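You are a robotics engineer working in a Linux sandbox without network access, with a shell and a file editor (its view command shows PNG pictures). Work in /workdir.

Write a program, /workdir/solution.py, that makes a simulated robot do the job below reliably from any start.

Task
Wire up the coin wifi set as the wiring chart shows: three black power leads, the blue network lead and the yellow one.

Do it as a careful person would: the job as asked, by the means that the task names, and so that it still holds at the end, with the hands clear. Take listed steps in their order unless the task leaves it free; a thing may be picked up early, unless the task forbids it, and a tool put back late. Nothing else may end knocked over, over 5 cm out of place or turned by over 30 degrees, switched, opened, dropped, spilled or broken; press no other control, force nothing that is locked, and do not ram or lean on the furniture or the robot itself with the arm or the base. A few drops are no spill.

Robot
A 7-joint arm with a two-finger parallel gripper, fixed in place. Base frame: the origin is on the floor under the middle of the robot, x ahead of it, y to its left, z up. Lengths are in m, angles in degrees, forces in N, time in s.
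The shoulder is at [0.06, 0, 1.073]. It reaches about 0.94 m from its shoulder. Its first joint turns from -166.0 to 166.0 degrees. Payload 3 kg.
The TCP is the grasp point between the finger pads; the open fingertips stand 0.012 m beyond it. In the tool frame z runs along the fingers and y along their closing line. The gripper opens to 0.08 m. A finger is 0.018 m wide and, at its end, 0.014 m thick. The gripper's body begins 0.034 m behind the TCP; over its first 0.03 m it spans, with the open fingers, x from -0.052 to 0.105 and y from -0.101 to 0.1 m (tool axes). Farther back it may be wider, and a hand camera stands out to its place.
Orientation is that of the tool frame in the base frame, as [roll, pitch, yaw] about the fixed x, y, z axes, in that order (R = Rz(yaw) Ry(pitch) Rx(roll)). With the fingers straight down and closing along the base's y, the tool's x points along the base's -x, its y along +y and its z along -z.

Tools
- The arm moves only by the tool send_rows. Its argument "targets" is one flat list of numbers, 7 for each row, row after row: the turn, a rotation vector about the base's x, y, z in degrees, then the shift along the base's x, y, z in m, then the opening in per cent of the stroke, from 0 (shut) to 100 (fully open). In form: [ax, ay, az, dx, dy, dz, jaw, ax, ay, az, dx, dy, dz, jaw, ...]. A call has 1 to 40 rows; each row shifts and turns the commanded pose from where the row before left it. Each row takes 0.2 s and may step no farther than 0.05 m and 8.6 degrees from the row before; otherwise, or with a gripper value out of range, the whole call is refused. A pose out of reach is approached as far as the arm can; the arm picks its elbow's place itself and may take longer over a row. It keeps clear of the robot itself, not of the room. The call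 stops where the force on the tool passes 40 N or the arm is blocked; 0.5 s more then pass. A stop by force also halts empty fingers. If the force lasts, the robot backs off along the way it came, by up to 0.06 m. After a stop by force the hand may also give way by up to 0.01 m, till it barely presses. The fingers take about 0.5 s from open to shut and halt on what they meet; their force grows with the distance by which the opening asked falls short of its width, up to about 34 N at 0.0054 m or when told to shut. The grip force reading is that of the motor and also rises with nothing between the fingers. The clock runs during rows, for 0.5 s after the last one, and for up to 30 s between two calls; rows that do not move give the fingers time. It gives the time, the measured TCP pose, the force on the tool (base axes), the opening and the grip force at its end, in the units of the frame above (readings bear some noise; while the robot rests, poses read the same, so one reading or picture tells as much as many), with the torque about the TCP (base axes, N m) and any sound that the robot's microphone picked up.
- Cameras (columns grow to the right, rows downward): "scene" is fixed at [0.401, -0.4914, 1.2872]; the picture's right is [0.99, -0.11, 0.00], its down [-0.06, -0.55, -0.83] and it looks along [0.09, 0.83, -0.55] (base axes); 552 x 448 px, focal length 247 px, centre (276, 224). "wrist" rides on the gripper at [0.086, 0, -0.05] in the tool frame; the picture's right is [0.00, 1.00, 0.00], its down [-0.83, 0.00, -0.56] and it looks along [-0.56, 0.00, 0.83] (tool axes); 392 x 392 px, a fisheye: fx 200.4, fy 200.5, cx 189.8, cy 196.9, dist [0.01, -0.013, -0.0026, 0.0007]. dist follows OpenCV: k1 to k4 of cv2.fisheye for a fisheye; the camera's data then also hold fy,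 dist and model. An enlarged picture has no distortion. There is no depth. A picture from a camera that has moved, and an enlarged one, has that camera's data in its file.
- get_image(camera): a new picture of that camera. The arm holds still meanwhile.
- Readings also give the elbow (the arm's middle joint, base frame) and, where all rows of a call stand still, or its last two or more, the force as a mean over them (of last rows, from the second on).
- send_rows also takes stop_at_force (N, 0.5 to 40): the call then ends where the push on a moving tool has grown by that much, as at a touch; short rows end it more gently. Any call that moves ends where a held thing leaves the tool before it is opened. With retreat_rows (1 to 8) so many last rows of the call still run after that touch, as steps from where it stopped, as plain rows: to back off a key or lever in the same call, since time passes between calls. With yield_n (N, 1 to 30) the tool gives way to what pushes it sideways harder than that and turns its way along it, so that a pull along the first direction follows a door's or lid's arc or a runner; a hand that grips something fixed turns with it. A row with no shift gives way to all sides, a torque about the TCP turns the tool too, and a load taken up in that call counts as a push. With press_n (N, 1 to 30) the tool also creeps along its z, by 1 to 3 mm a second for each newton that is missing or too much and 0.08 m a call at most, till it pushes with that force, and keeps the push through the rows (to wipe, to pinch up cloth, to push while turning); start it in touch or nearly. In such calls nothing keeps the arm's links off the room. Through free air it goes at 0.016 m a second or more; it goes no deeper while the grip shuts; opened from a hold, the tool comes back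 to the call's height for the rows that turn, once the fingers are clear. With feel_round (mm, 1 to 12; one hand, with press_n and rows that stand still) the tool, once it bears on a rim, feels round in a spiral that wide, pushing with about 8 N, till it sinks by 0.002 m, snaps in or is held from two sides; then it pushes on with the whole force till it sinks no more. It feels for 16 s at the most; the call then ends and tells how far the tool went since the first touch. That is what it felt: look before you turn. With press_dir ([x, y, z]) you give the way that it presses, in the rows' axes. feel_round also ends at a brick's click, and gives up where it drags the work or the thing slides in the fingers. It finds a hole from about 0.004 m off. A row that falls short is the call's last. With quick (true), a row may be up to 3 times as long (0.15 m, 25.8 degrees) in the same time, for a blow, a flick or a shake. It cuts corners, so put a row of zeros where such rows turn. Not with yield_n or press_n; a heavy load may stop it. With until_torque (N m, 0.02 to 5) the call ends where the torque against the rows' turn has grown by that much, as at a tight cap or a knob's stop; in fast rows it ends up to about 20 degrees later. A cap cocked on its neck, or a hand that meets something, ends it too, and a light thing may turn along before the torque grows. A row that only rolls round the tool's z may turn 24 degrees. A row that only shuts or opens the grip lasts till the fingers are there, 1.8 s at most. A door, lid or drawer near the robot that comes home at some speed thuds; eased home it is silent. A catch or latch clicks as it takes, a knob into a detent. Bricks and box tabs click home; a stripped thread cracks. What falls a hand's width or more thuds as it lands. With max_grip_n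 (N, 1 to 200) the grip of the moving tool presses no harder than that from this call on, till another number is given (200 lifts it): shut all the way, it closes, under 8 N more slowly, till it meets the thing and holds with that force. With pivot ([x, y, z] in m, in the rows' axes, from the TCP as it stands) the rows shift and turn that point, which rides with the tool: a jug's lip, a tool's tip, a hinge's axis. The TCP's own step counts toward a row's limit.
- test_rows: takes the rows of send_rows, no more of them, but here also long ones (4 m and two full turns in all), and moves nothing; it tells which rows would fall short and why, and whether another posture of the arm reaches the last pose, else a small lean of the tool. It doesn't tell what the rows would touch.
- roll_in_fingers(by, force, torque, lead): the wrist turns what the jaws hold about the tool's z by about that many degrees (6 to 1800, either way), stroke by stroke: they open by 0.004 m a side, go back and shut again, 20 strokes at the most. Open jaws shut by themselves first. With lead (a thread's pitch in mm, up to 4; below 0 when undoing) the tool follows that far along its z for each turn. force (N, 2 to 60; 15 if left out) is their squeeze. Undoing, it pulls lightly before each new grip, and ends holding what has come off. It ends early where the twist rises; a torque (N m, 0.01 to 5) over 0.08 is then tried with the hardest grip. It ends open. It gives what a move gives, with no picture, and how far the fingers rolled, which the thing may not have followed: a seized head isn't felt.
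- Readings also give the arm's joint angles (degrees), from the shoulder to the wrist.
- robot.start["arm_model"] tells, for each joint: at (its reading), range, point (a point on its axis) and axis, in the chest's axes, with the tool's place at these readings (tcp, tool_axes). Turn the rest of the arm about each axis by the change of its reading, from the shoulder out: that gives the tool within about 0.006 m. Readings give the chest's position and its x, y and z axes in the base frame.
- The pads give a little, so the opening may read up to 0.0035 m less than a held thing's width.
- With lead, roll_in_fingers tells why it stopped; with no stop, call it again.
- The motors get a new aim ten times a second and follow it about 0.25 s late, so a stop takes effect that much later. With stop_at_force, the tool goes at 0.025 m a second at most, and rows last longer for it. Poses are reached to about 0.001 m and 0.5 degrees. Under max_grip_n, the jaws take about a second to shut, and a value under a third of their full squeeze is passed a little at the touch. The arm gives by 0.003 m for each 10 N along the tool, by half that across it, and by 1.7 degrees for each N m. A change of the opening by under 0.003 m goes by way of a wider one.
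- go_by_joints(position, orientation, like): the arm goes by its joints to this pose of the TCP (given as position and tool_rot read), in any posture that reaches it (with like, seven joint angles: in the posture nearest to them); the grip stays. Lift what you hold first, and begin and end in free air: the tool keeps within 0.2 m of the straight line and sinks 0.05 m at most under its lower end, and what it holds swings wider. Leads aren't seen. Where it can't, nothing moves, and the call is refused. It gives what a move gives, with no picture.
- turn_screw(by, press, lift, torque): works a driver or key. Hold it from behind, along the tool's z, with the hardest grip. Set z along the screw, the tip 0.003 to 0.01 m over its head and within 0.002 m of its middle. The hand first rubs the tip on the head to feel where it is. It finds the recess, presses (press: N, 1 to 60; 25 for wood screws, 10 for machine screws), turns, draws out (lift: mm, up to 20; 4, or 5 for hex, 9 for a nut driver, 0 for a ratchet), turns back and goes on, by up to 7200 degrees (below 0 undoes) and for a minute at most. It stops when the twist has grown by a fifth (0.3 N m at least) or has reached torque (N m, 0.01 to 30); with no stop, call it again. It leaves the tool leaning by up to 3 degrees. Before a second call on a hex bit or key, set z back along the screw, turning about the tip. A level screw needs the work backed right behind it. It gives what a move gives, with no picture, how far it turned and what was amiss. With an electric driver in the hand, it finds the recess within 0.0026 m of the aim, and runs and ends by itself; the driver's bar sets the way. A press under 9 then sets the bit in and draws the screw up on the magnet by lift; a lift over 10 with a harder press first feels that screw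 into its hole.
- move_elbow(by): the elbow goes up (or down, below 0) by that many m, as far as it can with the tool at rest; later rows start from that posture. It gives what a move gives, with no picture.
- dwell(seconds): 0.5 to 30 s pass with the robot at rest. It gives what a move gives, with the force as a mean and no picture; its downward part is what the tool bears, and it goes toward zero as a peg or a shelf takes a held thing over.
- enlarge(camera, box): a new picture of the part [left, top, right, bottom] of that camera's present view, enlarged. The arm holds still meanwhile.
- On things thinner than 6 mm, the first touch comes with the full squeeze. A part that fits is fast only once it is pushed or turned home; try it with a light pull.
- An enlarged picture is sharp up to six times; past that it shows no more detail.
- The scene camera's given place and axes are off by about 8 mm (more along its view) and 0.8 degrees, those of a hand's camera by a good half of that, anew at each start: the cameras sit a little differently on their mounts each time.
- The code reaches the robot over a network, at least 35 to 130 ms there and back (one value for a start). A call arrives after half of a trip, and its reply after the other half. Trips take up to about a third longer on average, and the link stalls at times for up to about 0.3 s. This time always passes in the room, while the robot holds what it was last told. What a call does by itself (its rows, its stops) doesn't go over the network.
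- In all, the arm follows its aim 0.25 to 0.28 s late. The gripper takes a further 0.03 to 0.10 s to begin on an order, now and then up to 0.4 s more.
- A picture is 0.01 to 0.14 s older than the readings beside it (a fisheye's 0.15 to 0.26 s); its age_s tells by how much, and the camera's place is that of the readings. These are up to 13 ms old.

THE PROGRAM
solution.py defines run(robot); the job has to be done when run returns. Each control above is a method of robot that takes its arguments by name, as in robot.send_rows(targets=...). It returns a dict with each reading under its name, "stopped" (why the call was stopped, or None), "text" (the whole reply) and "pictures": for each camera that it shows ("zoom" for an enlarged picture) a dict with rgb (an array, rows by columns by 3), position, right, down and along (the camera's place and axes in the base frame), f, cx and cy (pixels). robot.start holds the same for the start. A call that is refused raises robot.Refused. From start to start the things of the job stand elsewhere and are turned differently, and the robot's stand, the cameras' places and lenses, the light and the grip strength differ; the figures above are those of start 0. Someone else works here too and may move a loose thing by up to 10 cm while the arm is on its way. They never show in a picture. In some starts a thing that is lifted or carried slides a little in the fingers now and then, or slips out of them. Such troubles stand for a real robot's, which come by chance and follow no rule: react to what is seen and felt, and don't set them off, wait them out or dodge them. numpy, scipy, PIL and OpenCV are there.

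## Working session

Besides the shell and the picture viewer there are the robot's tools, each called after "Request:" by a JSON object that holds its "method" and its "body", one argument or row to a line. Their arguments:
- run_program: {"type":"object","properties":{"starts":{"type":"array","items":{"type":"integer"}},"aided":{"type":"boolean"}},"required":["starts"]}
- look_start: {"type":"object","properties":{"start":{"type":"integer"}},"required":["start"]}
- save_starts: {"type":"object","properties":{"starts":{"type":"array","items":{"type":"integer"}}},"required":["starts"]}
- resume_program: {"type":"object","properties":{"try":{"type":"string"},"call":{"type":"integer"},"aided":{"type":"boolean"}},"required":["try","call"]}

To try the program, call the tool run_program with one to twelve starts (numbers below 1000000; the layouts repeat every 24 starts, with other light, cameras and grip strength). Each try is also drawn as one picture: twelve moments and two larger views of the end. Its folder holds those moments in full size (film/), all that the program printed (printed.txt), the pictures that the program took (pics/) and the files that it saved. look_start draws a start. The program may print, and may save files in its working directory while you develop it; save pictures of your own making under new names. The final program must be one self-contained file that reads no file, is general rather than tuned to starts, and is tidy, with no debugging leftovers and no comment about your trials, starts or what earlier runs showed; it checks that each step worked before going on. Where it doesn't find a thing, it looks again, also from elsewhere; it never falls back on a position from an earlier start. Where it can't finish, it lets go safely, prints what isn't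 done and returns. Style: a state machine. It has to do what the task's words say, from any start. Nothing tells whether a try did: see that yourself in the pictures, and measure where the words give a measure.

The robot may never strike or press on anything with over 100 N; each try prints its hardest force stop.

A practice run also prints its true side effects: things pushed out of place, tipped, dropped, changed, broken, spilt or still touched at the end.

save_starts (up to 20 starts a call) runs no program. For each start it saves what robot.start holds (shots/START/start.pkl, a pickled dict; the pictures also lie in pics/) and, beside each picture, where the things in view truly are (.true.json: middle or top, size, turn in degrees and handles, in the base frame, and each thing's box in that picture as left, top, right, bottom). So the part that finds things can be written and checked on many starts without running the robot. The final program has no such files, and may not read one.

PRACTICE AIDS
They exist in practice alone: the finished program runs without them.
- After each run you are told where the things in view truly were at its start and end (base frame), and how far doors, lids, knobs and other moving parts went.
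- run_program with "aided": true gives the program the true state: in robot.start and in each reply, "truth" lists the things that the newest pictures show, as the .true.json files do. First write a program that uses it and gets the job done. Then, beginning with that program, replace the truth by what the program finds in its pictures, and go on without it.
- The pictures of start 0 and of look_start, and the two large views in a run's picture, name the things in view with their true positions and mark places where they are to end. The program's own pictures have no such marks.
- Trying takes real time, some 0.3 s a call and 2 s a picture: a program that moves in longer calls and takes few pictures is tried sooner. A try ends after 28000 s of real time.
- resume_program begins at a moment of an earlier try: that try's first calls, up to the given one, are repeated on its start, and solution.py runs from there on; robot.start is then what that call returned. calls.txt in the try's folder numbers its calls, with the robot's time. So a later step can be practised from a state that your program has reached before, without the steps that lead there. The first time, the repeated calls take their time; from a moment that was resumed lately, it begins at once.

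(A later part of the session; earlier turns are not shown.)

```bash
cd /workdir; ls runs | tail -5; grep -E 'FETCHED|CURLED|TURNED|ROLLED|TAUT|LOW|SHIFTED' runs/030*/log.txt | cut -c1-220 | head -150
```

```text
030_start32
030_start38
030_start44
030_start45
030_start47
runs/030_start25/log.txt:FETCHED yellow 0.014 score 0.95  pic 53
runs/030_start25/log.txt:CURLED
runs/030_start25/log.txt:FETCHED yellow 0.0115 score 0.84  pic 66
runs/030_start25/log.txt:ROLLED True [-138.8  161.   126.2] [114.3   0.5 -65. ] [-31.8, 99.1, 72.1, 129.0, -164.0, 33.4, -25.5]
runs/030_start25/log.txt:LOW [-143.4  173.2  110.3] [114.9   0.4 -62.9]
runs/030_start25/log.txt:TURNED 75 2.5
runs/030_start25/log.txt:SHIFTED
runs/030_start25/log.txt:FETCHED yellow 0.0146 score 0.88  pic 94
runs/030_start25/log.txt:CURLED
runs/030_start25/log.txt:FETCHED yellow 0.0115 score 0.74  pic 107
runs/030_start25/log.txt:ROLLED True [-139.5  159.9  127.7] [115.1  -0.2 -65.2] [-32.0, 98.7, 72.1, 129.2, -164.2, 33.1, -25.4]
runs/030_start25/log.txt:LOW [-140.7  162.8   67.1] [114.6  -0.5 -50. ]
runs/030_start25/log.txt:TURNED 50 2.5
runs/030_start25/log.txt:FETCHED yellow 0.0143 score 0.97  pic 122
runs/030_start25/log.txt:CURLED
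runs/030_start25/log.txt:FETCHED yellow 0.0145 score 0.98  pic 135
runs/030_start25/log.txt:CURLED
runs/030_start25/log.txt:FETCHED blue 0.0143 score 0.9  pic 174
runs/030_start25/log.txt:CURLED
runs/030_start25/log.txt:FETCHED blue 0.0146 score 0.69  pic 187
runs/030_start25/log.txt:CURLED
runs/030_start25/log.txt:FETCHED blue 0.0113 score 0.68  pic 200
runs/030_start25/log.txt:ROLLED True [-156.5  -17.7  127.4] [-106.7   -0.2   64. ] [136.4, 98.4, -70.5, 134.7, 163.2, 33.7, 27.9]
runs/030_start25/log.txt:LOW [-159.2  -31.9  116.2] [-106.8    0.2   62.9]
runs/030_start25/log.txt:TURNED 75 2.5
runs/030_start25/log.txt:SHIFTED
runs/030_start28/log.txt:FETCHED yellow 0.0144 score 0.92  pic 53
runs/030_start28/log.txt:CURLED
runs/030_start28/log.txt:FETCHED yellow 0.0183 score 0.8  pic 66
runs/030_start28/log.txt:ROLLED True [-139.8  160.8  125. ] [115.1  -0.  -64.9] [-45.7, 98.8, 68.1, 138.0, -163.6, 29.8, -31.3]
runs/030_start28/log.txt:LOW [-144.1  171.6  115.4] [115.    0.5 -63.7]
runs/030_start28/log.txt:TURNED 75 2.5
runs/030_start28/log.txt:FETCHED yellow 0.0183 score 0.89  pic 81
runs/030_start28/log.txt:ROLLED True [-138.9  159.8  127.1] [115.4  -0.7 -64.8] [-45.8, 98.7, 68.4, 138.2, -163.4, 30.5, -31.6]
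runs/030_start28/log.txt:LOW [-134.4  154.2   69. ] [114.4   0.3 -50.2]
runs/030_start28/log.txt:TURNED 50 2.5
runs/030_start28/log.txt:SHIFTED
runs/030_start28/log.txt:FETCHED yellow 0.0113 score 0.82  pic 122
runs/030_start28/log.txt:ROLLED True [-137.8  160.5  127.5] [115.    0.  -65.4] [-45.5, 98.8, 68.4, 137.8, -164.0, 29.7, -30.8]
runs/030_start28/log.txt:LOW [-137.7  159.6  110.3] [115.1   0.5 -63.8]
runs/030_start28/log.txt:TURNED 75 2.5
runs/030_start28/log.txt:FETCHED yellow 0.0179 score 0.88  pic 137
runs/030_start28/log.txt:ROLLED True [-138.5  159.   125.9] [115.5  -0.7 -64.9] [-45.8, 98.8, 68.3, 138.0, -163.4, 30.1, -31.7]
runs/030_start28/log.txt:LOW [-136.2  154.8   68.4] [114.6   0.2 -50.2]
runs/030_start28/log.txt:TURNED 50 2.5
runs/030_start28/log.txt:FETCHED yellow 0.0112 score 0.86  pic 152
runs/030_start28/log.txt:ROLLED True [-140.7  159.5  126.2] [114.5   0.7 -65.3] [-46.1, 98.8, 68.1, 138.0, -163.7, 29.2, -31.2]
runs/030_start28/log.txt:LOW [-141.7  163.2  110. ] [114.8   0.9 -63.7]
runs/030_start28/log.txt:TURNED 75 2.5
runs/030_start28/log.txt:FETCHED blue 0.0144 score 0.82  pic 180
runs/030_start28/log.txt:CURLED
runs/030_start28/log.txt:SHIFTED
runs/030_start28/log.txt:FETCHED blue 0.0117 score 0.82  pic 245
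runs/030_start28/log.txt:ROLLED True [-158.4  -19.   124.4] [-107.2   -0.6   59.5] [133.3, 87.3, -70.3, 145.0, 163.7, 41.8, 15.2]
runs/030_start28/log.txt:LOW [-162.1  -43.    67. ] [-106.3   -0.    50.2]
runs/030_start28/log.txt:TURNED 50 2.5
runs/030_start30/log.txt:FETCHED yellow 0.0144 score 0.56  pic 53
runs/030_start30/log.txt:CURLED
runs/030_start30/log.txt:FETCHED yellow 0.0144 score 0.62  pic 66
runs/030_start30/log.txt:CURLED
runs/030_start30/log.txt:FETCHED yellow 0.018 score 0.63  pic 79
runs/030_start30/log.txt:ROLLED True [-138.1  160.5  127.4] [115.3  -0.2 -65. ] [-31.6, 98.7, 72.2, 128.9, -163.6, 33.1, -25.8]
runs/030_start30/log.txt:LOW [-141.8  168.4  110.6] [115.2   0.4 -63.5]
runs/030_start30/log.txt:TURNED 75 2.5
runs/030_start30/log.txt:FETCHED yellow 0.0148 score 0.99  pic 94
runs/030_start30/log.txt:CURLED
runs/030_start30/log.txt:FETCHED yellow 0.018 score 0.88  pic 107
runs/030_start30/log.txt:ROLLED True [-138.5  161.   126.2] [114.5   0.2 -65. ] [-31.6, 98.8, 72.1, 128.9, -164.1, 33.3, -25.1]
runs/030_start30/log.txt:LOW [-138.3  162.4   67.4] [115.   -0.3 -50.1]
runs/030_start30/log.txt:TURNED 50 2.5
runs/030_start30/log.txt:FETCHED yellow 0.0114 score 0.87  pic 122
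runs/030_start30/log.txt:ROLLED True [-138.9  160.7  126.1] [115.    0.2 -65. ] [-31.6, 98.7, 72.0, 128.8, -163.7, 32.7, -25.6]
runs/030_start30/log.txt:LOW [-145.7  179.1  115.7] [115.    0.9 -63.5]
runs/030_start30/log.txt:TURNED 75 2.5
runs/030_start30/log.txt:FETCHED yellow 0.0182 score 0.94  pic 137
runs/030_start30/log.txt:ROLLED True [-139.1  161.   126.3] [114.8   0.2 -65. ] [-31.7, 98.8, 72.0, 128.9, -164.1, 33.1, -25.4]
runs/030_start30/log.txt:LOW [-140.   162.4   67.9] [115.2  -0.2 -50.1]
runs/030_start30/log.txt:TURNED 50 2.5
runs/030_start30/log.txt:FETCHED yellow 0.0115 score 0.91  pic 152
runs/030_start30/log.txt:ROLLED True [-138.9  160.3  127.1] [115.5  -0.7 -64.8] [-31.8, 98.8, 72.2, 129.1, -163.7, 33.5, -25.9]
runs/030_start30/log.txt:LOW [-145.5  176.7  117.5] [115.4  -0.  -63.3]
runs/030_start30/log.txt:TURNED 75 2.5
runs/030_start30/log.txt:FETCHED blue 0.0142 score 0.86  pic 180
runs/030_start30/log.txt:CURLED
runs/030_start30/log.txt:FETCHED blue 0.0179 score 0.93  pic 193
runs/030_start30/log.txt:ROLLED True [-155.   -17.6  127.5] [-105.7    1.4   64.6] [136.4, 99.0, -70.4, 134.0, 163.2, 32.4, 28.1]
runs/030_start30/log.txt:LOW [-154.   -15.6   67.5] [-106.6    0.6   50.2]
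runs/030_start30/log.txt:TURNED 50 2.5
runs/030_start30/log.txt:SHIFTED
runs/030_start30/log.txt:FETCHED blue 0.0144 score 0.87  pic 221
runs/030_start30/log.txt:CURLED
runs/030_start30/log.txt:FETCHED blue 0.0178 score 0.96  pic 234
runs/030_start30/log.txt:ROLLED True [-155.1  -17.4  126.7] [-106.2    0.7   64.9] [136.5, 99.1, -70.3, 134.1, 164.0, 32.5, 27.8]
runs/030_start30/log.txt:LOW [-159.6  -31.9  117.9] [-106.     1.6   63.3]
runs/030_start30/log.txt:TURNED 75 2.5
runs/030_start30/log.txt:SHIFTED
runs/030_start30/log.txt:FETCHED blue 0.0147 score 0.84  pic 262
runs/030_start30/log.txt:CURLED
runs/030_start30/log.txt:FETCHED blue 0.0166 score 0.98  pic 275
runs/030_start30/log.txt:ROLLED True [-155.4  -17.4  127.8] [-106.5    0.2   64.3] [136.4, 98.4, -70.5, 134.3, 163.0, 32.9, 28.0]
runs/030_start30/log.txt:LOW [-153.1  -12.2   67. ] [-106.8   -0.3   50. ]
runs/030_start30/log.txt:TURNED 50 2.5
runs/030_start32/log.txt:FETCHED yellow 0.0141 score 0.95  pic 53
runs/030_start32/log.txt:CURLED
runs/030_start32/log.txt:FETCHED yellow 0.0111 score 0.97  pic 66
runs/030_start32/log.txt:ROLLED True [-140.6  161.2  123.9] [114.6   0.6 -60.3] [-110.1, 98.8, 57.6, 158.7, -164.0, 36.9, -41.2]
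runs/030_start32/log.txt:LOW [-136.6  157.8  109.9] [114.4   1.4 -59.4]
runs/030_start32/log.txt:TURNED 75 2.5
runs/030_start32/log.txt:FETCHED yellow 0.0111 score 0.82  pic 81
runs/030_start32/log.txt:ROLLED True [-139.   160.5  125. ] [114.9   0.2 -60. ] [-109.9, 98.7, 58.1, 158.6, -163.2, 37.2, -41.7]
runs/030_start32/log.txt:LOW [-133.2  151.5   67.8] [114.7   0.2 -50.2]
runs/030_start32/log.txt:TURNED 50 2.5
runs/030_start32/log.txt:FETCHED yellow 0.0114 score 0.82  pic 96
runs/030_start32/log.txt:ROLLED True [-139.3  160.1  125.9] [114.5   0.6 -60.4] [-110.1, 98.7, 58.0, 158.6, -163.5, 36.7, -41.2]
runs/030_start32/log.txt:LOW [-137.3  156.6  110. ] [115.1   0.6 -59.3]
runs/030_start32/log.txt:TURNED 75 2.5
runs/030_start32/log.txt:FETCHED yellow 0.0109 score 0.82  pic 111
runs/030_start32/log.txt:ROLLED True [-138.9  161.6  127.7] [114.3   0.6 -59.9] [-109.8, 98.7, 58.5, 159.0, -163.0, 37.9, -41.1]
runs/030_start32/log.txt:LOW [-131.5  146.    68.8] [115.3  -0.5 -50. ]
runs/030_start32/log.txt:TURNED 50 2.5
runs/030_start32/log.txt:FETCHED yellow 0.0114 score 0.83  pic 126
runs/030_start32/log.txt:ROLLED True [-138.9  160.   125.4] [114.2   1.  -60.4] [-110.1, 98.8, 57.9, 158.4, -163.4, 36.5, -41.3]
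runs/030_start32/log.txt:LOW [-139.9  163.4  116.5] [114.6   1.  -59.7]
runs/030_start32/log.txt:TURNED 75 2.5
runs/030_start32/log.txt:FETCHED yellow 0.0109 score 0.82  pic 141
runs/030_start32/log.txt:ROLLED True [-139.5  160.6  126.5] [114.1   1.  -60.1] [-110.1, 98.7, 58.2, 158.8, -163.1, 37.2, -41.3]
runs/030_start32/log.txt:LOW [-132.4  148.7   65.1] [115.2  -0.5 -49.5]
runs/030_start32/log.txt:TURNED 50 2.5
runs/030_start32/log.txt:FETCHED yellow 0.0111 score 0.82  pic 156
runs/030_start32/log.txt:ROLLED True [-139.1  160.8  126.4] [114.5   0.4 -60.4] [-110.2, 99.0, 57.9, 158.8, -163.8, 37.2, -41.3]
runs/030_start32/log.txt:LOW [-139.4  159.7  111.2] [115.    0.4 -59.3]
runs/030_start32/log.txt:TURNED 75 2.5
runs/030_start32/log.txt:FETCHED blue 0.0143 score 0.73  pic 184
runs/030_start32/log.txt:CURLED
runs/030_start32/log.txt:FETCHED blue 0.0111 score 0.96  pic 197
runs/030_start32/log.txt:ROLLED True [-155.8  -17.6  125. ] [-106.4    0.4   55.2] [110.4, 92.4, -61.3, 164.6, 163.8, 46.9, 30.1]
runs/030_start32/log.txt:LOW [-150.     0.4   67. ] [-107.    -0.3   49.7]
runs/030_start32/log.txt:TURNED 50 2.5
runs/030_start38/log.txt:FETCHED yellow 0.014 score 0.94  pic 53
runs/030_start38/log.txt:CURLED
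runs/030_start38/log.txt:FETCHED yellow 0.0112 score 0.88  pic 66
runs/030_start38/log.txt:ROLLED True [-138.9  161.2  126.6] [115.2  -0.2 -64.9] [-32.0, 98.8, 72.0, 129.2, -163.7, 33.2, -25.9]
runs/030_start38/log.txt:LOW [-145.6  178.1  115.6] [115.5   0.4 -63.4]
runs/030_start38/log.txt:TURNED 75 2.5
runs/030_start38/log.txt:SHIFTED
runs/030_start38/log.txt:FETCHED yellow 0.0143 score 0.9  pic 94
runs/030_start38/log.txt:CURLED
runs/030_start38/log.txt:FETCHED yellow 0.0113 score 0.76  pic 107
runs/030_start38/log.txt:ROLLED True [-138.5  161.5  126.6] [114.9   0.2 -65.1] [-31.9, 98.8, 72.0, 129.0, -164.0, 32.9, -25.5]
runs/030_start38/log.txt:LOW [-137.5  159.5   68.2] [114.8   0.2 -49.8]
```

```bash
cd /workdir; wc -l src/*.py; cat dev/p_x15.py
```

```text
  120 src/a_base.py
   61 src/b_coarse.py
  123 src/c_arm.py
  111 src/d_sockets.py
  192 src/e_sheet.py
  149 src/f_cables.py
  247 src/g_plan.py
  590 src/h_job.py
 1593 total

def truth_of(job, colour, p, tag, zoom=True):
    arm = job.arm; w = arm.look(); f = arm.frame
    T = [t for t in arm.robot.truth if 'plug' in t['name'] and colour in t['name']]
    if zoom: arm.zoom(w, np.array(p) + block(-.04, .04, .04, 0))
    if not T: log('TRUTH', tag, 'none'); return None
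    t = min(T, key=lambda t: np.linalg.norm(f.local(t['centre']) - p))
    log('TRUTH', tag, 'pic', arm.robot.pics, mm(f.local(t['centre'])), 'tilt', t['tilt'], 'ext', round(1000 * (t['foot_top_z'][1] - t['foot_top_z'][0])))
    return f.local(t['centre'])
def fetch(job, colour):
    arm = job.arm; job.scan(); job.sort_out()
    for plug in (p for p in job.loose if p.colour == colour):
        g = job.plan_grasp(plug)
        if not g:
            step = job.plan_pinch(plug, job.mate(plug))
            if step:
                job.step = step
                if job.pinch() == job.shift: job.shift(); log('SHIFTED')
            continue
        job.step = Step(0, None, plug, job.mate(plug), g)
        if job.approach() != job.take: continue
        if job.come_down(job.step.grasp) and job.shut_on_plug():
            log('FETCHED', colour, arm.gap, 'score', round(plug.score, 2), 'BACK' * job.step.grasp.backwards, 'pic', arm.robot.pics)
            arm.move(np.r_[arm.p[:2], 0.035], step=0.006)
            return plug
        job.let_go(0.024)

def curl(job, plug):
    arm, step, L = job.arm, job.step, CABLE_LENGTH[plug.colour]
    anchor = step.mate.rear()[:2] - [0.01, 0]
    laid = job.plan_landing(step, plug, anchor, 0.72 * L)
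    yaw, u = laid.yaw, heading(laid.yaw)
    top = np.r_[anchor, 0.7 * L] + 0.3 * L * u
    top[0] = min(top[0], -0.13)
    ok = job.travel(np.r_[top[:2], 0.14], (yaw + 180 * step.grasp.backwards, 0, 0), step=0.02)
    s = -1 if step.grasp.backwards else 1
    a = np.array([arm.angles[0], -55 * s, 0])
    ok = ok and arm.move(top - 0.05 * UP, a, step=0.02) and arm.move(top, a, step=0.005, stop_at_force=2.5)
    a = np.array([a[0], -45 * s, 15])
    arm.move(np.r_[laid.p[:2], 0.05 + 0.03 * (s < 0)], a, step=0.015)
    arm.move(np.r_[laid.p[:2], 0.031 + 0.03 * (s < 0)], a, step=0.002, stop_at_force=2)
    job.let_go(0.03); log('CURLED')

def turn_over(job, plug, last_roll, taut):
    arm, step, L = job.arm, job.step, CABLE_LENGTH[plug.colour] + 0.02
    anchor = step.mate.rear()
    side = 1 if anchor[1] < 0.12 else -1
    far = np.array([-0.19, anchor[1] + side * np.sqrt(L ** 2 - 0.155 ** 2 - 0.1 ** 2), 0.125])
    u = unit((far - anchor) * [1, 1, 0]); lean = -side * (-1 if step.grasp.backwards else 1)
    ok = job.travel(far - 0.12 * u, (bearing(u) + 180 * step.grasp.backwards, 0, 0), 0.125, step=0.02, stop_at_force=6)
    yaw = arm.angles[0]
    ok = ok and arm.move(arm.p, (yaw, 0, 80 * lean))
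    log('ROLLED', ok, mm(arm.p), arm.angles, arm.reply['joint angles'])
    ok = ok and arm.move(far - 0.05 * u, step=0.005, stop_at_force=3)
    if ok and taut:
        arm.press(u, taut, 35); log('TAUT', mm(far), mm(arm.p), arm.angles, arm.force, arm.reply['joint angles'])
    a = np.array([yaw, 0, np.clip(arm.angles[2], -last_roll, last_roll)])
    p = arm.p - 0.025 * u; p[2] = job.room().lowest(p, a, 0.02) - 0.003
    arm.move(p, a, step=0.008, stop_at_force=5)
    log('LOW', mm(arm.p), arm.angles)
    truth_of(job, plug.colour, arm.p, 'held')
    arm.grip(arm.gap + 0.006)
    arm.move(arm.p + 0.075 * u, step=0.006, stop_at_force=5)
    arm.grip(0.05)
    arm.move(arm.p + 0.04 * UP, (yaw, 0, 0))
    arm.grip(STROKE); log('TURNED', last_roll, taut)
def resume(job):
    arm = job.arm; state = job.find_devices
    while state != job.choose: state = state()
    log('SURVEYED', arm.frame.o.tolist(), arm.frame.yaw, arm.mount.tolist())
    k = int(arm.reply['clock'] * 10 + abs(arm.reply['contact_force'][0]) * 10)
    for colour in ('yellow', 'blue'):
        for w in job.tries: job.tries[w] = 0 if w in CHART[colour] else TRIES
        state = job.scan
        while state and state != job.finish and not any(p.colour == colour for p in job.plugged.values()): state = state()
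        for n in range(8):
            plug = fetch(job, colour)
            if not plug: continue
            if job.step.mate not in job.plugged.values(): break
            if job.step.askew: k += 1; turn_over(job, plug, (75, 50)[k % 2], 2.5)
            else: curl(job, plug)
    job.scan(); job.sort_out()
    return job.finish
```

```bash
cd /workdir; for d in runs/030*; do echo $d; grep -E 'FETCHED|TURNED' $d/log.txt | awk '{ if ($1=="FETCHED") printf "%s:%s ", substr($2,1,1), $3; else printf "[T%s] ", $2 } END {print ""}'; done
```

```text
runs/030_start25
y:0.014 y:0.0115 [T75] y:0.0146 y:0.0115 [T50] y:0.0143 y:0.0145 b:0.0143 b:0.0146 b:0.0113 [T75] 
runs/030_start28
y:0.0144 y:0.0183 [T75] y:0.0183 [T50] y:0.0113 [T75] y:0.0179 [T50] y:0.0112 [T75] b:0.0144 b:0.0117 [T50] 
runs/030_start30
y:0.0144 y:0.0144 y:0.018 [T75] y:0.0148 y:0.018 [T50] y:0.0114 [T75] y:0.0182 [T50] y:0.0115 [T75] b:0.0142 b:0.0179 [T50] b:0.0144 b:0.0178 [T75] b:0.0147 b:0.0166 [T50] 
runs/030_start32
y:0.0141 y:0.0111 [T75] y:0.0111 [T50] y:0.0114 [T75] y:0.0109 [T50] y:0.0114 [T75] y:0.0109 [T50] y:0.0111 [T75] b:0.0143 b:0.0111 [T50] 
runs/030_start38
y:0.014 y:0.0112 [T75] y:0.0143 y:0.0113 [T50] y:0.0111 [T75] y:0.0112 [T50] y:0.0111 [T75] b:0.0142 
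runs/030_start44
y:0.0147 y:0.0113 [T75] y:0.011 [T50] y:0.0111 [T75] y:0.018 [T50] y:0.0148 b:0.0146 b:0.0146 b:0.0147 b:0.0148 
runs/030_start45
y:0.0142 y:0.0143 y:0.0176 [T50] y:0.0126 [T75] b:0.0146 b:0.0179 [T50] b:0.0165 [T75] b:0.0114 [T50] b:0.0161 [T75] b:0.0114 [T50] b:0.0164 [T75] b:0.0114 [T50] 
runs/030_start47
y:0.0145 y:0.0143 y:0.0148 y:0.0147 y:0.0114 [T75] y:0.0145 y:0.0146 b:0.0144 b:0.0146 b:0.0149 b:0.0144 
```

```bash
cd /workdir; cat src/a_base.py src/b_coarse.py src/c_arm.py
```

```text
"""Wire up the coin wifi set: three power leads and two network leads, ten plugs in all."""
import itertools

import cv2
import numpy as np
from scipy import ndimage
from scipy.optimize import least_squares, minimize
from scipy.spatial import cKDTree
from scipy.spatial.transform import Rotation as Rot

UP = np.array([0.0, 0.0, 1.0])
TABLE_Z = 0.74


# ---------------------------------------------------------------- geometry

def unit(v):
    v = np.asarray(v, float)
    return v / (np.linalg.norm(v, axis=-1, keepdims=True) + 1e-12)


def wrap(deg):
    return (deg + 180.0) % 360.0 - 180.0


def ramp(x, zero, one):
    return np.clip((x - zero) / (one - zero), 0, 1)


def heading(deg):
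    return np.array([np.cos(np.radians(deg)), np.sin(np.radians(deg)), 0.0])


def bearing(v):
    return float(np.degrees(np.arctan2(v[1], v[0])))


def turn(axis, deg):
    return Rot.from_rotvec(unit(axis) * deg, degrees=True).as_matrix()


def hand_axes(yaw, pitch=0.0, roll=0.0):
    """Fingers down, camera behind and looking along yaw; pitch leans the hand back, roll to the right."""
    return turn(UP, yaw) @ turn([1, 0, 0], roll) @ turn([0, 1, 0], -pitch) @ np.diag([-1.0, 1.0, -1.0])


class Frame:
    """An upright frame on the table: x into the devices' faces, y to the left, z up."""

    def __init__(self, origin, yaw):
        self.o, self.yaw, self.R = np.array(origin, float), float(yaw), turn(UP, yaw)

    def world(self, p):
        return np.asarray(p, float) @ self.R.T + self.o

    def local(self, p):
        return (np.asarray(p, float) - self.o) @ self.R


class View:
    """A picture with its camera model."""

    def __init__(self, pic, mount=None):
        self.pic, self.rgb = pic, np.ascontiguousarray(pic["rgb"], dtype=np.uint8)
        self.f, self.cx, self.cy = pic["f"], pic["cx"], pic["cy"]
        self.fy = pic.get("fy", self.f)
        self.k = pic["dist"] if pic.get("model") == "fisheye" else None
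        u, _, vt = np.linalg.svd(np.array([pic["right"], pic["down"], pic["along"]], float).T)
        self.given = np.array(pic["position"], float), u @ vt
        self.remount(np.zeros(6) if mount is None else mount)

    def remount(self, mount):
        """Correct the camera's place by a shift and a turn in its own axes."""
        p, R = self.given
        self.p, self.R = p + R @ mount[:3], R @ Rot.from_rotvec(mount[3:6]).as_matrix()
        return self

    def _bend(self, t):
        return 1 + self.k[0] * t ** 2 + self.k[1] * t ** 4 + self.k[2] * t ** 6 + self.k[3] * t ** 8

    def pixel(self, points):
        q = (np.asarray(points, float) - self.p) @ self.R
        if self.k is None:
            s = 1 / np.maximum(q[..., 2], 1e-4)
        else:
            r = np.hypot(q[..., 0], q[..., 1]) + 1e-12
            t = np.minimum(np.arctan2(r, q[..., 2]), 1.7)
            s = t * self._bend(t) / r
        return np.stack([self.f * s * q[..., 0] + self.cx, self.fy * s * q[..., 1] + self.cy], -1)

    def ray(self, uv):
        uv = np.asarray(uv, float)
        x, y = (uv[..., 0] - self.cx) / self.f, (uv[..., 1] - self.cy) / self.fy
        z = np.ones_like(x)
        if self.k is not None:
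            t = r = np.hypot(x, y) + 1e-12
            for _ in range(6):
                t = r / self._bend(t)
            x, y, z = np.sin(t) * x / r, np.sin(t) * y / r, np.cos(t)
        return unit(np.stack([x, y, z], -1) @ self.R.T)

    def on_plane(self, uv, point, normal=UP):
        r = self.ray(uv)
        return self.p + r * (((np.asarray(point) - self.p) @ normal) / (r @ normal))[..., None]

    def sample(self, points, image=None):
        """Picture values at a 2-D grid of points."""
        uv = (self.pixel(points) - 0.5).clip(-50, 3000).astype(np.float32)
        return cv2.remap(self.rgb if image is None else image, uv[..., 0], uv[..., 1], cv2.INTER_LINEAR)

    def hull(self, points, mask, value=1):
        """Paint the outline of a convex body into mask."""
        uv = (self.pixel(points).clip(-2000, 2000) * 8 - 4).astype(np.int32)
        cv2.fillConvexPoly(mask, cv2.convexHull(uv), value, shift=3)
        return mask


def box_edges(x0, x1, y0, y1, z0, z1, n=4):
    c = np.array([[x, y, z] for x in (x0, x1) for y in (y0, y1) for z in (z0, z1)])
    return np.vstack([np.linspace(c[i], c[j], n) for i in range(8) for j in range(i) if i ^ j in (1, 2, 4)])


# ---------------------------------------------------------------- finding the row of devices

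def blue_mask(rgb):
    a = rgb.astype(float)
    return (a[..., 2] > 1.5 * a[..., 0] + 8) & (a[..., 2] > 1.18 * a[..., 1])


def clear_pixels(view):
    """Pixels that show the room, not the lens's rim or the open hand."""
    v, u = np.mgrid[:view.rgb.shape[0], :view.rgb.shape[1]]
    if view.k is None:
        return np.ones(u.shape, bool)
    side = abs(u - view.cx)
    return (np.hypot(u - view.cx, v - view.cy) < 205) & (v < 335) & ~((v > 245) & (side > 62) & (v > 130 + side))


def find_row(views):
    """Rough frame of the row from the outlines of the blue coin timer and the black hub, with its misfit."""
    timer = [box_edges(0, 0.16, -0.092, 0.092, 0, 0.055), box_edges(0.06, 0.16, -0.092, 0.092, 0.055, 0.26)]
    hub, apron = box_edges(0, 0.08, 0.16, 0.29, 0, 0.055), box_edges(-0.2, -0.01, -0.15, 0.3, 0, 0)
    seen = []
    for view in views:
        m = cv2.morphologyEx(blue_mask(view.rgb).astype(np.uint8), cv2.MORPH_CLOSE, np.ones((5, 5)))
        n, label, stats, middle = cv2.connectedComponentsWithStats(cv2.morphologyEx(m, cv2.MORPH_OPEN, np.ones((5, 5))))
        if n < 2 or stats[1:, 4].max() < 300:
            continue
        k = 1 + stats[1:, 4].argmax()
        a, clear = view.rgb.astype(float), clear_pixels(view)
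        grey = a.mean(2)
        level = np.percentile(grey[clear], 85)
        wood = (a[..., 1] > 1.12 * a[..., 2]) & (grey > 0.6 * level)
        blue = ndimage.binary_fill_holes(label == k)
        seen.append((view, clear, blue & clear, (grey < 0.45 * level) & ~blue, wood, middle[k]))
    if not seen:
        return None, 9.0

    def misfit(q):
        frame, total = Frame([q[0], q[1], TABLE_Z], q[2]), 0.0
        for view, clear, blue, dark, wood, _ in seen:
            def outline(*bodies):
                m = np.zeros(clear.shape, np.uint8)
                for body in bodies:
                    view.hull(frame.world(body), m)
                return m.view(bool) & clear
            t = outline(*timer)
            total += 1 - np.count_nonzero(t & blue) / max(1, np.count_nonzero(t | blue))
            for body, expected in ((hub, dark), (apron, wood)):
                m = outline(body) & ~t
                total += 0.4 * (np.count_nonzero(m & ~expected) + 50) / (np.count_nonzero(m) + 100)
        return total / len(seen)

    c = seen[0][0].on_plane(seen[0][5], [0, 0, TABLE_Z + 0.11])
    steps = (-0.08, -0.04, 0.0, 0.04, 0.08)
    guesses = [np.r_[(c - 0.09 * heading(a))[:2] + [dx, dy], a]
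               for a in bearing(c) + np.arange(-75, 76, 15) for dx in steps for dy in steps]
    spread = np.vstack([np.zeros(3), np.diag([0.02, 0.02, 10.0])])
    best = min((minimize(misfit, g, method="Nelder-Mead", options=dict(initial_simplex=g + spread, maxfev=120))
                for g in sorted(guesses, key=misfit)[:4]), key=lambda r: r.fun)
    return Frame([best.x[0], best.x[1], TABLE_Z], best.x[2]), best.fun


# ---------------------------------------------------------------- the arm

CAMERA = np.array([0.086, 0.0, -0.05])      # in the tool frame
SHOULDER = np.array([0.06, 0.0, 1.073])
WRIST = 0.207, 0.088                        # from the TCP back along the fingers, and from there towards the shoulder
SPAN = 0.706                                # from the shoulder to the wrist, with the elbow still a little bent
STROKE = 0.08


class Arm:
    """Moves the hand to poses given as a place and (yaw, pitch, roll) in its frame, and takes pictures."""

    def __init__(self, robot):
        self.robot, self.mount, self.opening, self.heard = robot, np.zeros(6), STROKE, ""
        self.frame, self.angles = Frame(np.zeros(3), 0), np.zeros(3)
        self.note(robot.start)

    def note(self, reply):
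        self.reply, self.gap, self.stopped = reply, reply["finger_gap"], reply.get("stopped")
        self.heard += str(reply.get("heard", ""))
        self.work_in(self.frame)

    def work_in(self, frame):
        self.frame, self.p = frame, frame.local(self.reply["position"])
        self.R = frame.R.T @ Rot.from_euler("xyz", self.reply["tool_rot"], degrees=True).as_matrix()
        self.force = np.array(self.reply.get("mean force", self.reply["contact_force"])) @ frame.R
        yaw, roll, pitch = Rot.from_matrix(self.R @ np.diag([-1.0, 1.0, -1.0])).as_euler("ZXY", degrees=True)
        self.angles = np.array([self.angles[0] + wrap(yaw - self.angles[0]), -pitch, roll])

    def wrist_middle(self, p):
        """The yaw in the middle of those that the hand can take at p."""
        return bearing(self.frame.world([p[0], p[1], 0]) - SHOULDER) + 33 - self.frame.yaw

    def wrist_yaw(self, p, yaw):
        """The turn count of yaw that lies within the wrist's range at p."""
        return self.wrist_middle(p) + wrap(yaw - self.wrist_middle(p))

    def strain(self, p, yaw):
        """From 0 to 1: how near yaw is to the end of the wrist's range at p."""
        return ramp(abs(wrap(yaw - self.wrist_middle(p))), 150, 180)

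    def reaches(self, p, angles, more=0.0):
        along = hand_axes(*angles)[:, 2]
        out = p - WRIST[0] * along - self.frame.local(SHOULDER)
        return np.linalg.norm(out - WRIST[1] * unit(out - (out @ along) * along)) < SPAN + more

    def relax(self):
        """Bring the elbow back up, in free air, if a far turn of the hand has swung it aside."""
        if abs(self.reply["joint angles"][2]) > 20:
            way = bearing(self.frame.world(self.p) - SHOULDER)
            like = [way, 0, 0, 100, 0, 100, wrap(way - self.angles[0] - self.frame.yaw)]
            try:
                self.note(self.robot.go_by_joints(position=self.reply["position"], orientation=self.reply["tool_rot"], like=like))
            except self.robot.Refused:
                pass

    def rows(self, stops, step=0.035, spin=7.5):
        """Rows that lead through the stops, each a place and its angles, without ever stretching the arm out."""
        p, angles, out = self.p, self.angles, []
        for q, b in stops:
            q, b = np.array(q, float), angles if b is None else np.array(b, float)
            while not self.reaches(q, b, 0.009):
                q += 0.002 * unit(self.frame.local(SHOULDER) - q)
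            n = int(np.ceil(max(np.linalg.norm(q - p) / step, np.linalg.norm(b - angles) / spin, 1)))
            axes = [hand_axes(*a) for a in np.linspace(angles, b, n + 1)]
            out += [np.r_[Rot.from_matrix(R1 @ R0.T).as_rotvec(degrees=True), (q - p) / n]
                    for R0, R1 in zip(axes, axes[1:])]
            p, angles = q, b
        return out

    def send(self, rows, widen=0.0, **options):
        """Run rows, with the fingers opening so much wider on the way; False if they were stopped or fell short."""
        rows, self.opening = (np.reshape(rows, (-1, 2, 3)) @ self.frame.R.T).reshape(-1, 6), self.opening + widen
        rows = np.c_[rows, np.linspace(self.opening - widen, self.opening, len(rows)) * 100 / STROKE]
        for k in range(0, len(rows), 20):
            aim = self.p + rows[k:k + 20, 3:6].sum(0) @ self.frame.R
            self.note(self.robot.send_rows(targets=rows[k:k + 20].ravel().tolist(), **options))
            if self.stopped or np.linalg.norm(aim - self.p) > 0.015:
                return False
        return True

    def move(self, p, angles=None, step=0.035, spin=7.5, **options):
        return self.send(self.rows([(p, angles)], step, spin), **options)

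    def settle(self, p, angles, tolerance=0.0005):
        """Take out what is left of the error after a move."""
        for _ in range(4):
            if np.linalg.norm(p - self.p) < tolerance and abs(angles - self.angles).max() < 0.6:
                break
            if not self.move(p, angles, step=0.004):
                return False
        return True

    def press(self, way, force, rows, **options):
        """Creep along way until the hand pushes with that force."""
        return self.send(np.zeros((rows, 6)), press_n=force, press_dir=(self.frame.R @ way).tolist(), **options)

    def grip(self, opening, force=200):
        self.opening = opening
        self.send(np.zeros((2, 6)), max_grip_n=force)

    def rest(self, seconds=0.5):
        self.note(self.robot.dwell(seconds=seconds))

    def look(self):
        self.rest()
        return View(self.robot.get_image(camera="wrist")["pictures"]["wrist"], self.mount)

    def zoom(self, wide, points):
        """An enlarged picture of the smallest square of the wide view that holds the points."""
        def window(rays):
            q = unit(rays).reshape(-1, 3) @ wide.R
            q = q[:, :2] / np.maximum(q[:, 2:], 0.2)
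            return np.r_[(q.min(0) + q.max(0)) / 2, np.ptp(q, axis=0).max()]

        points, corners = self.frame.world(points), np.array([[-1, -1], [1, -1], [-1, 1], [1, 1]])
        wanted, middle = window(points - wide.p), wide.pixel(points).reshape(-1, 2).mean(0)
        q = least_squares(lambda q: window(wide.ray(q[:2] + q[2] * corners)) - wanted, np.r_[middle, 15]).x
        size = np.array(wide.rgb.shape[1::-1])
        box = np.round(q[:2].clip(10, size - 10) + max(q[2], 10) * corners[[0, 3]]).clip(0, size)
        return View(self.robot.enlarge(camera="wrist", box=box.astype(int).ravel().tolist())["pictures"]["zoom"], self.mount)
```

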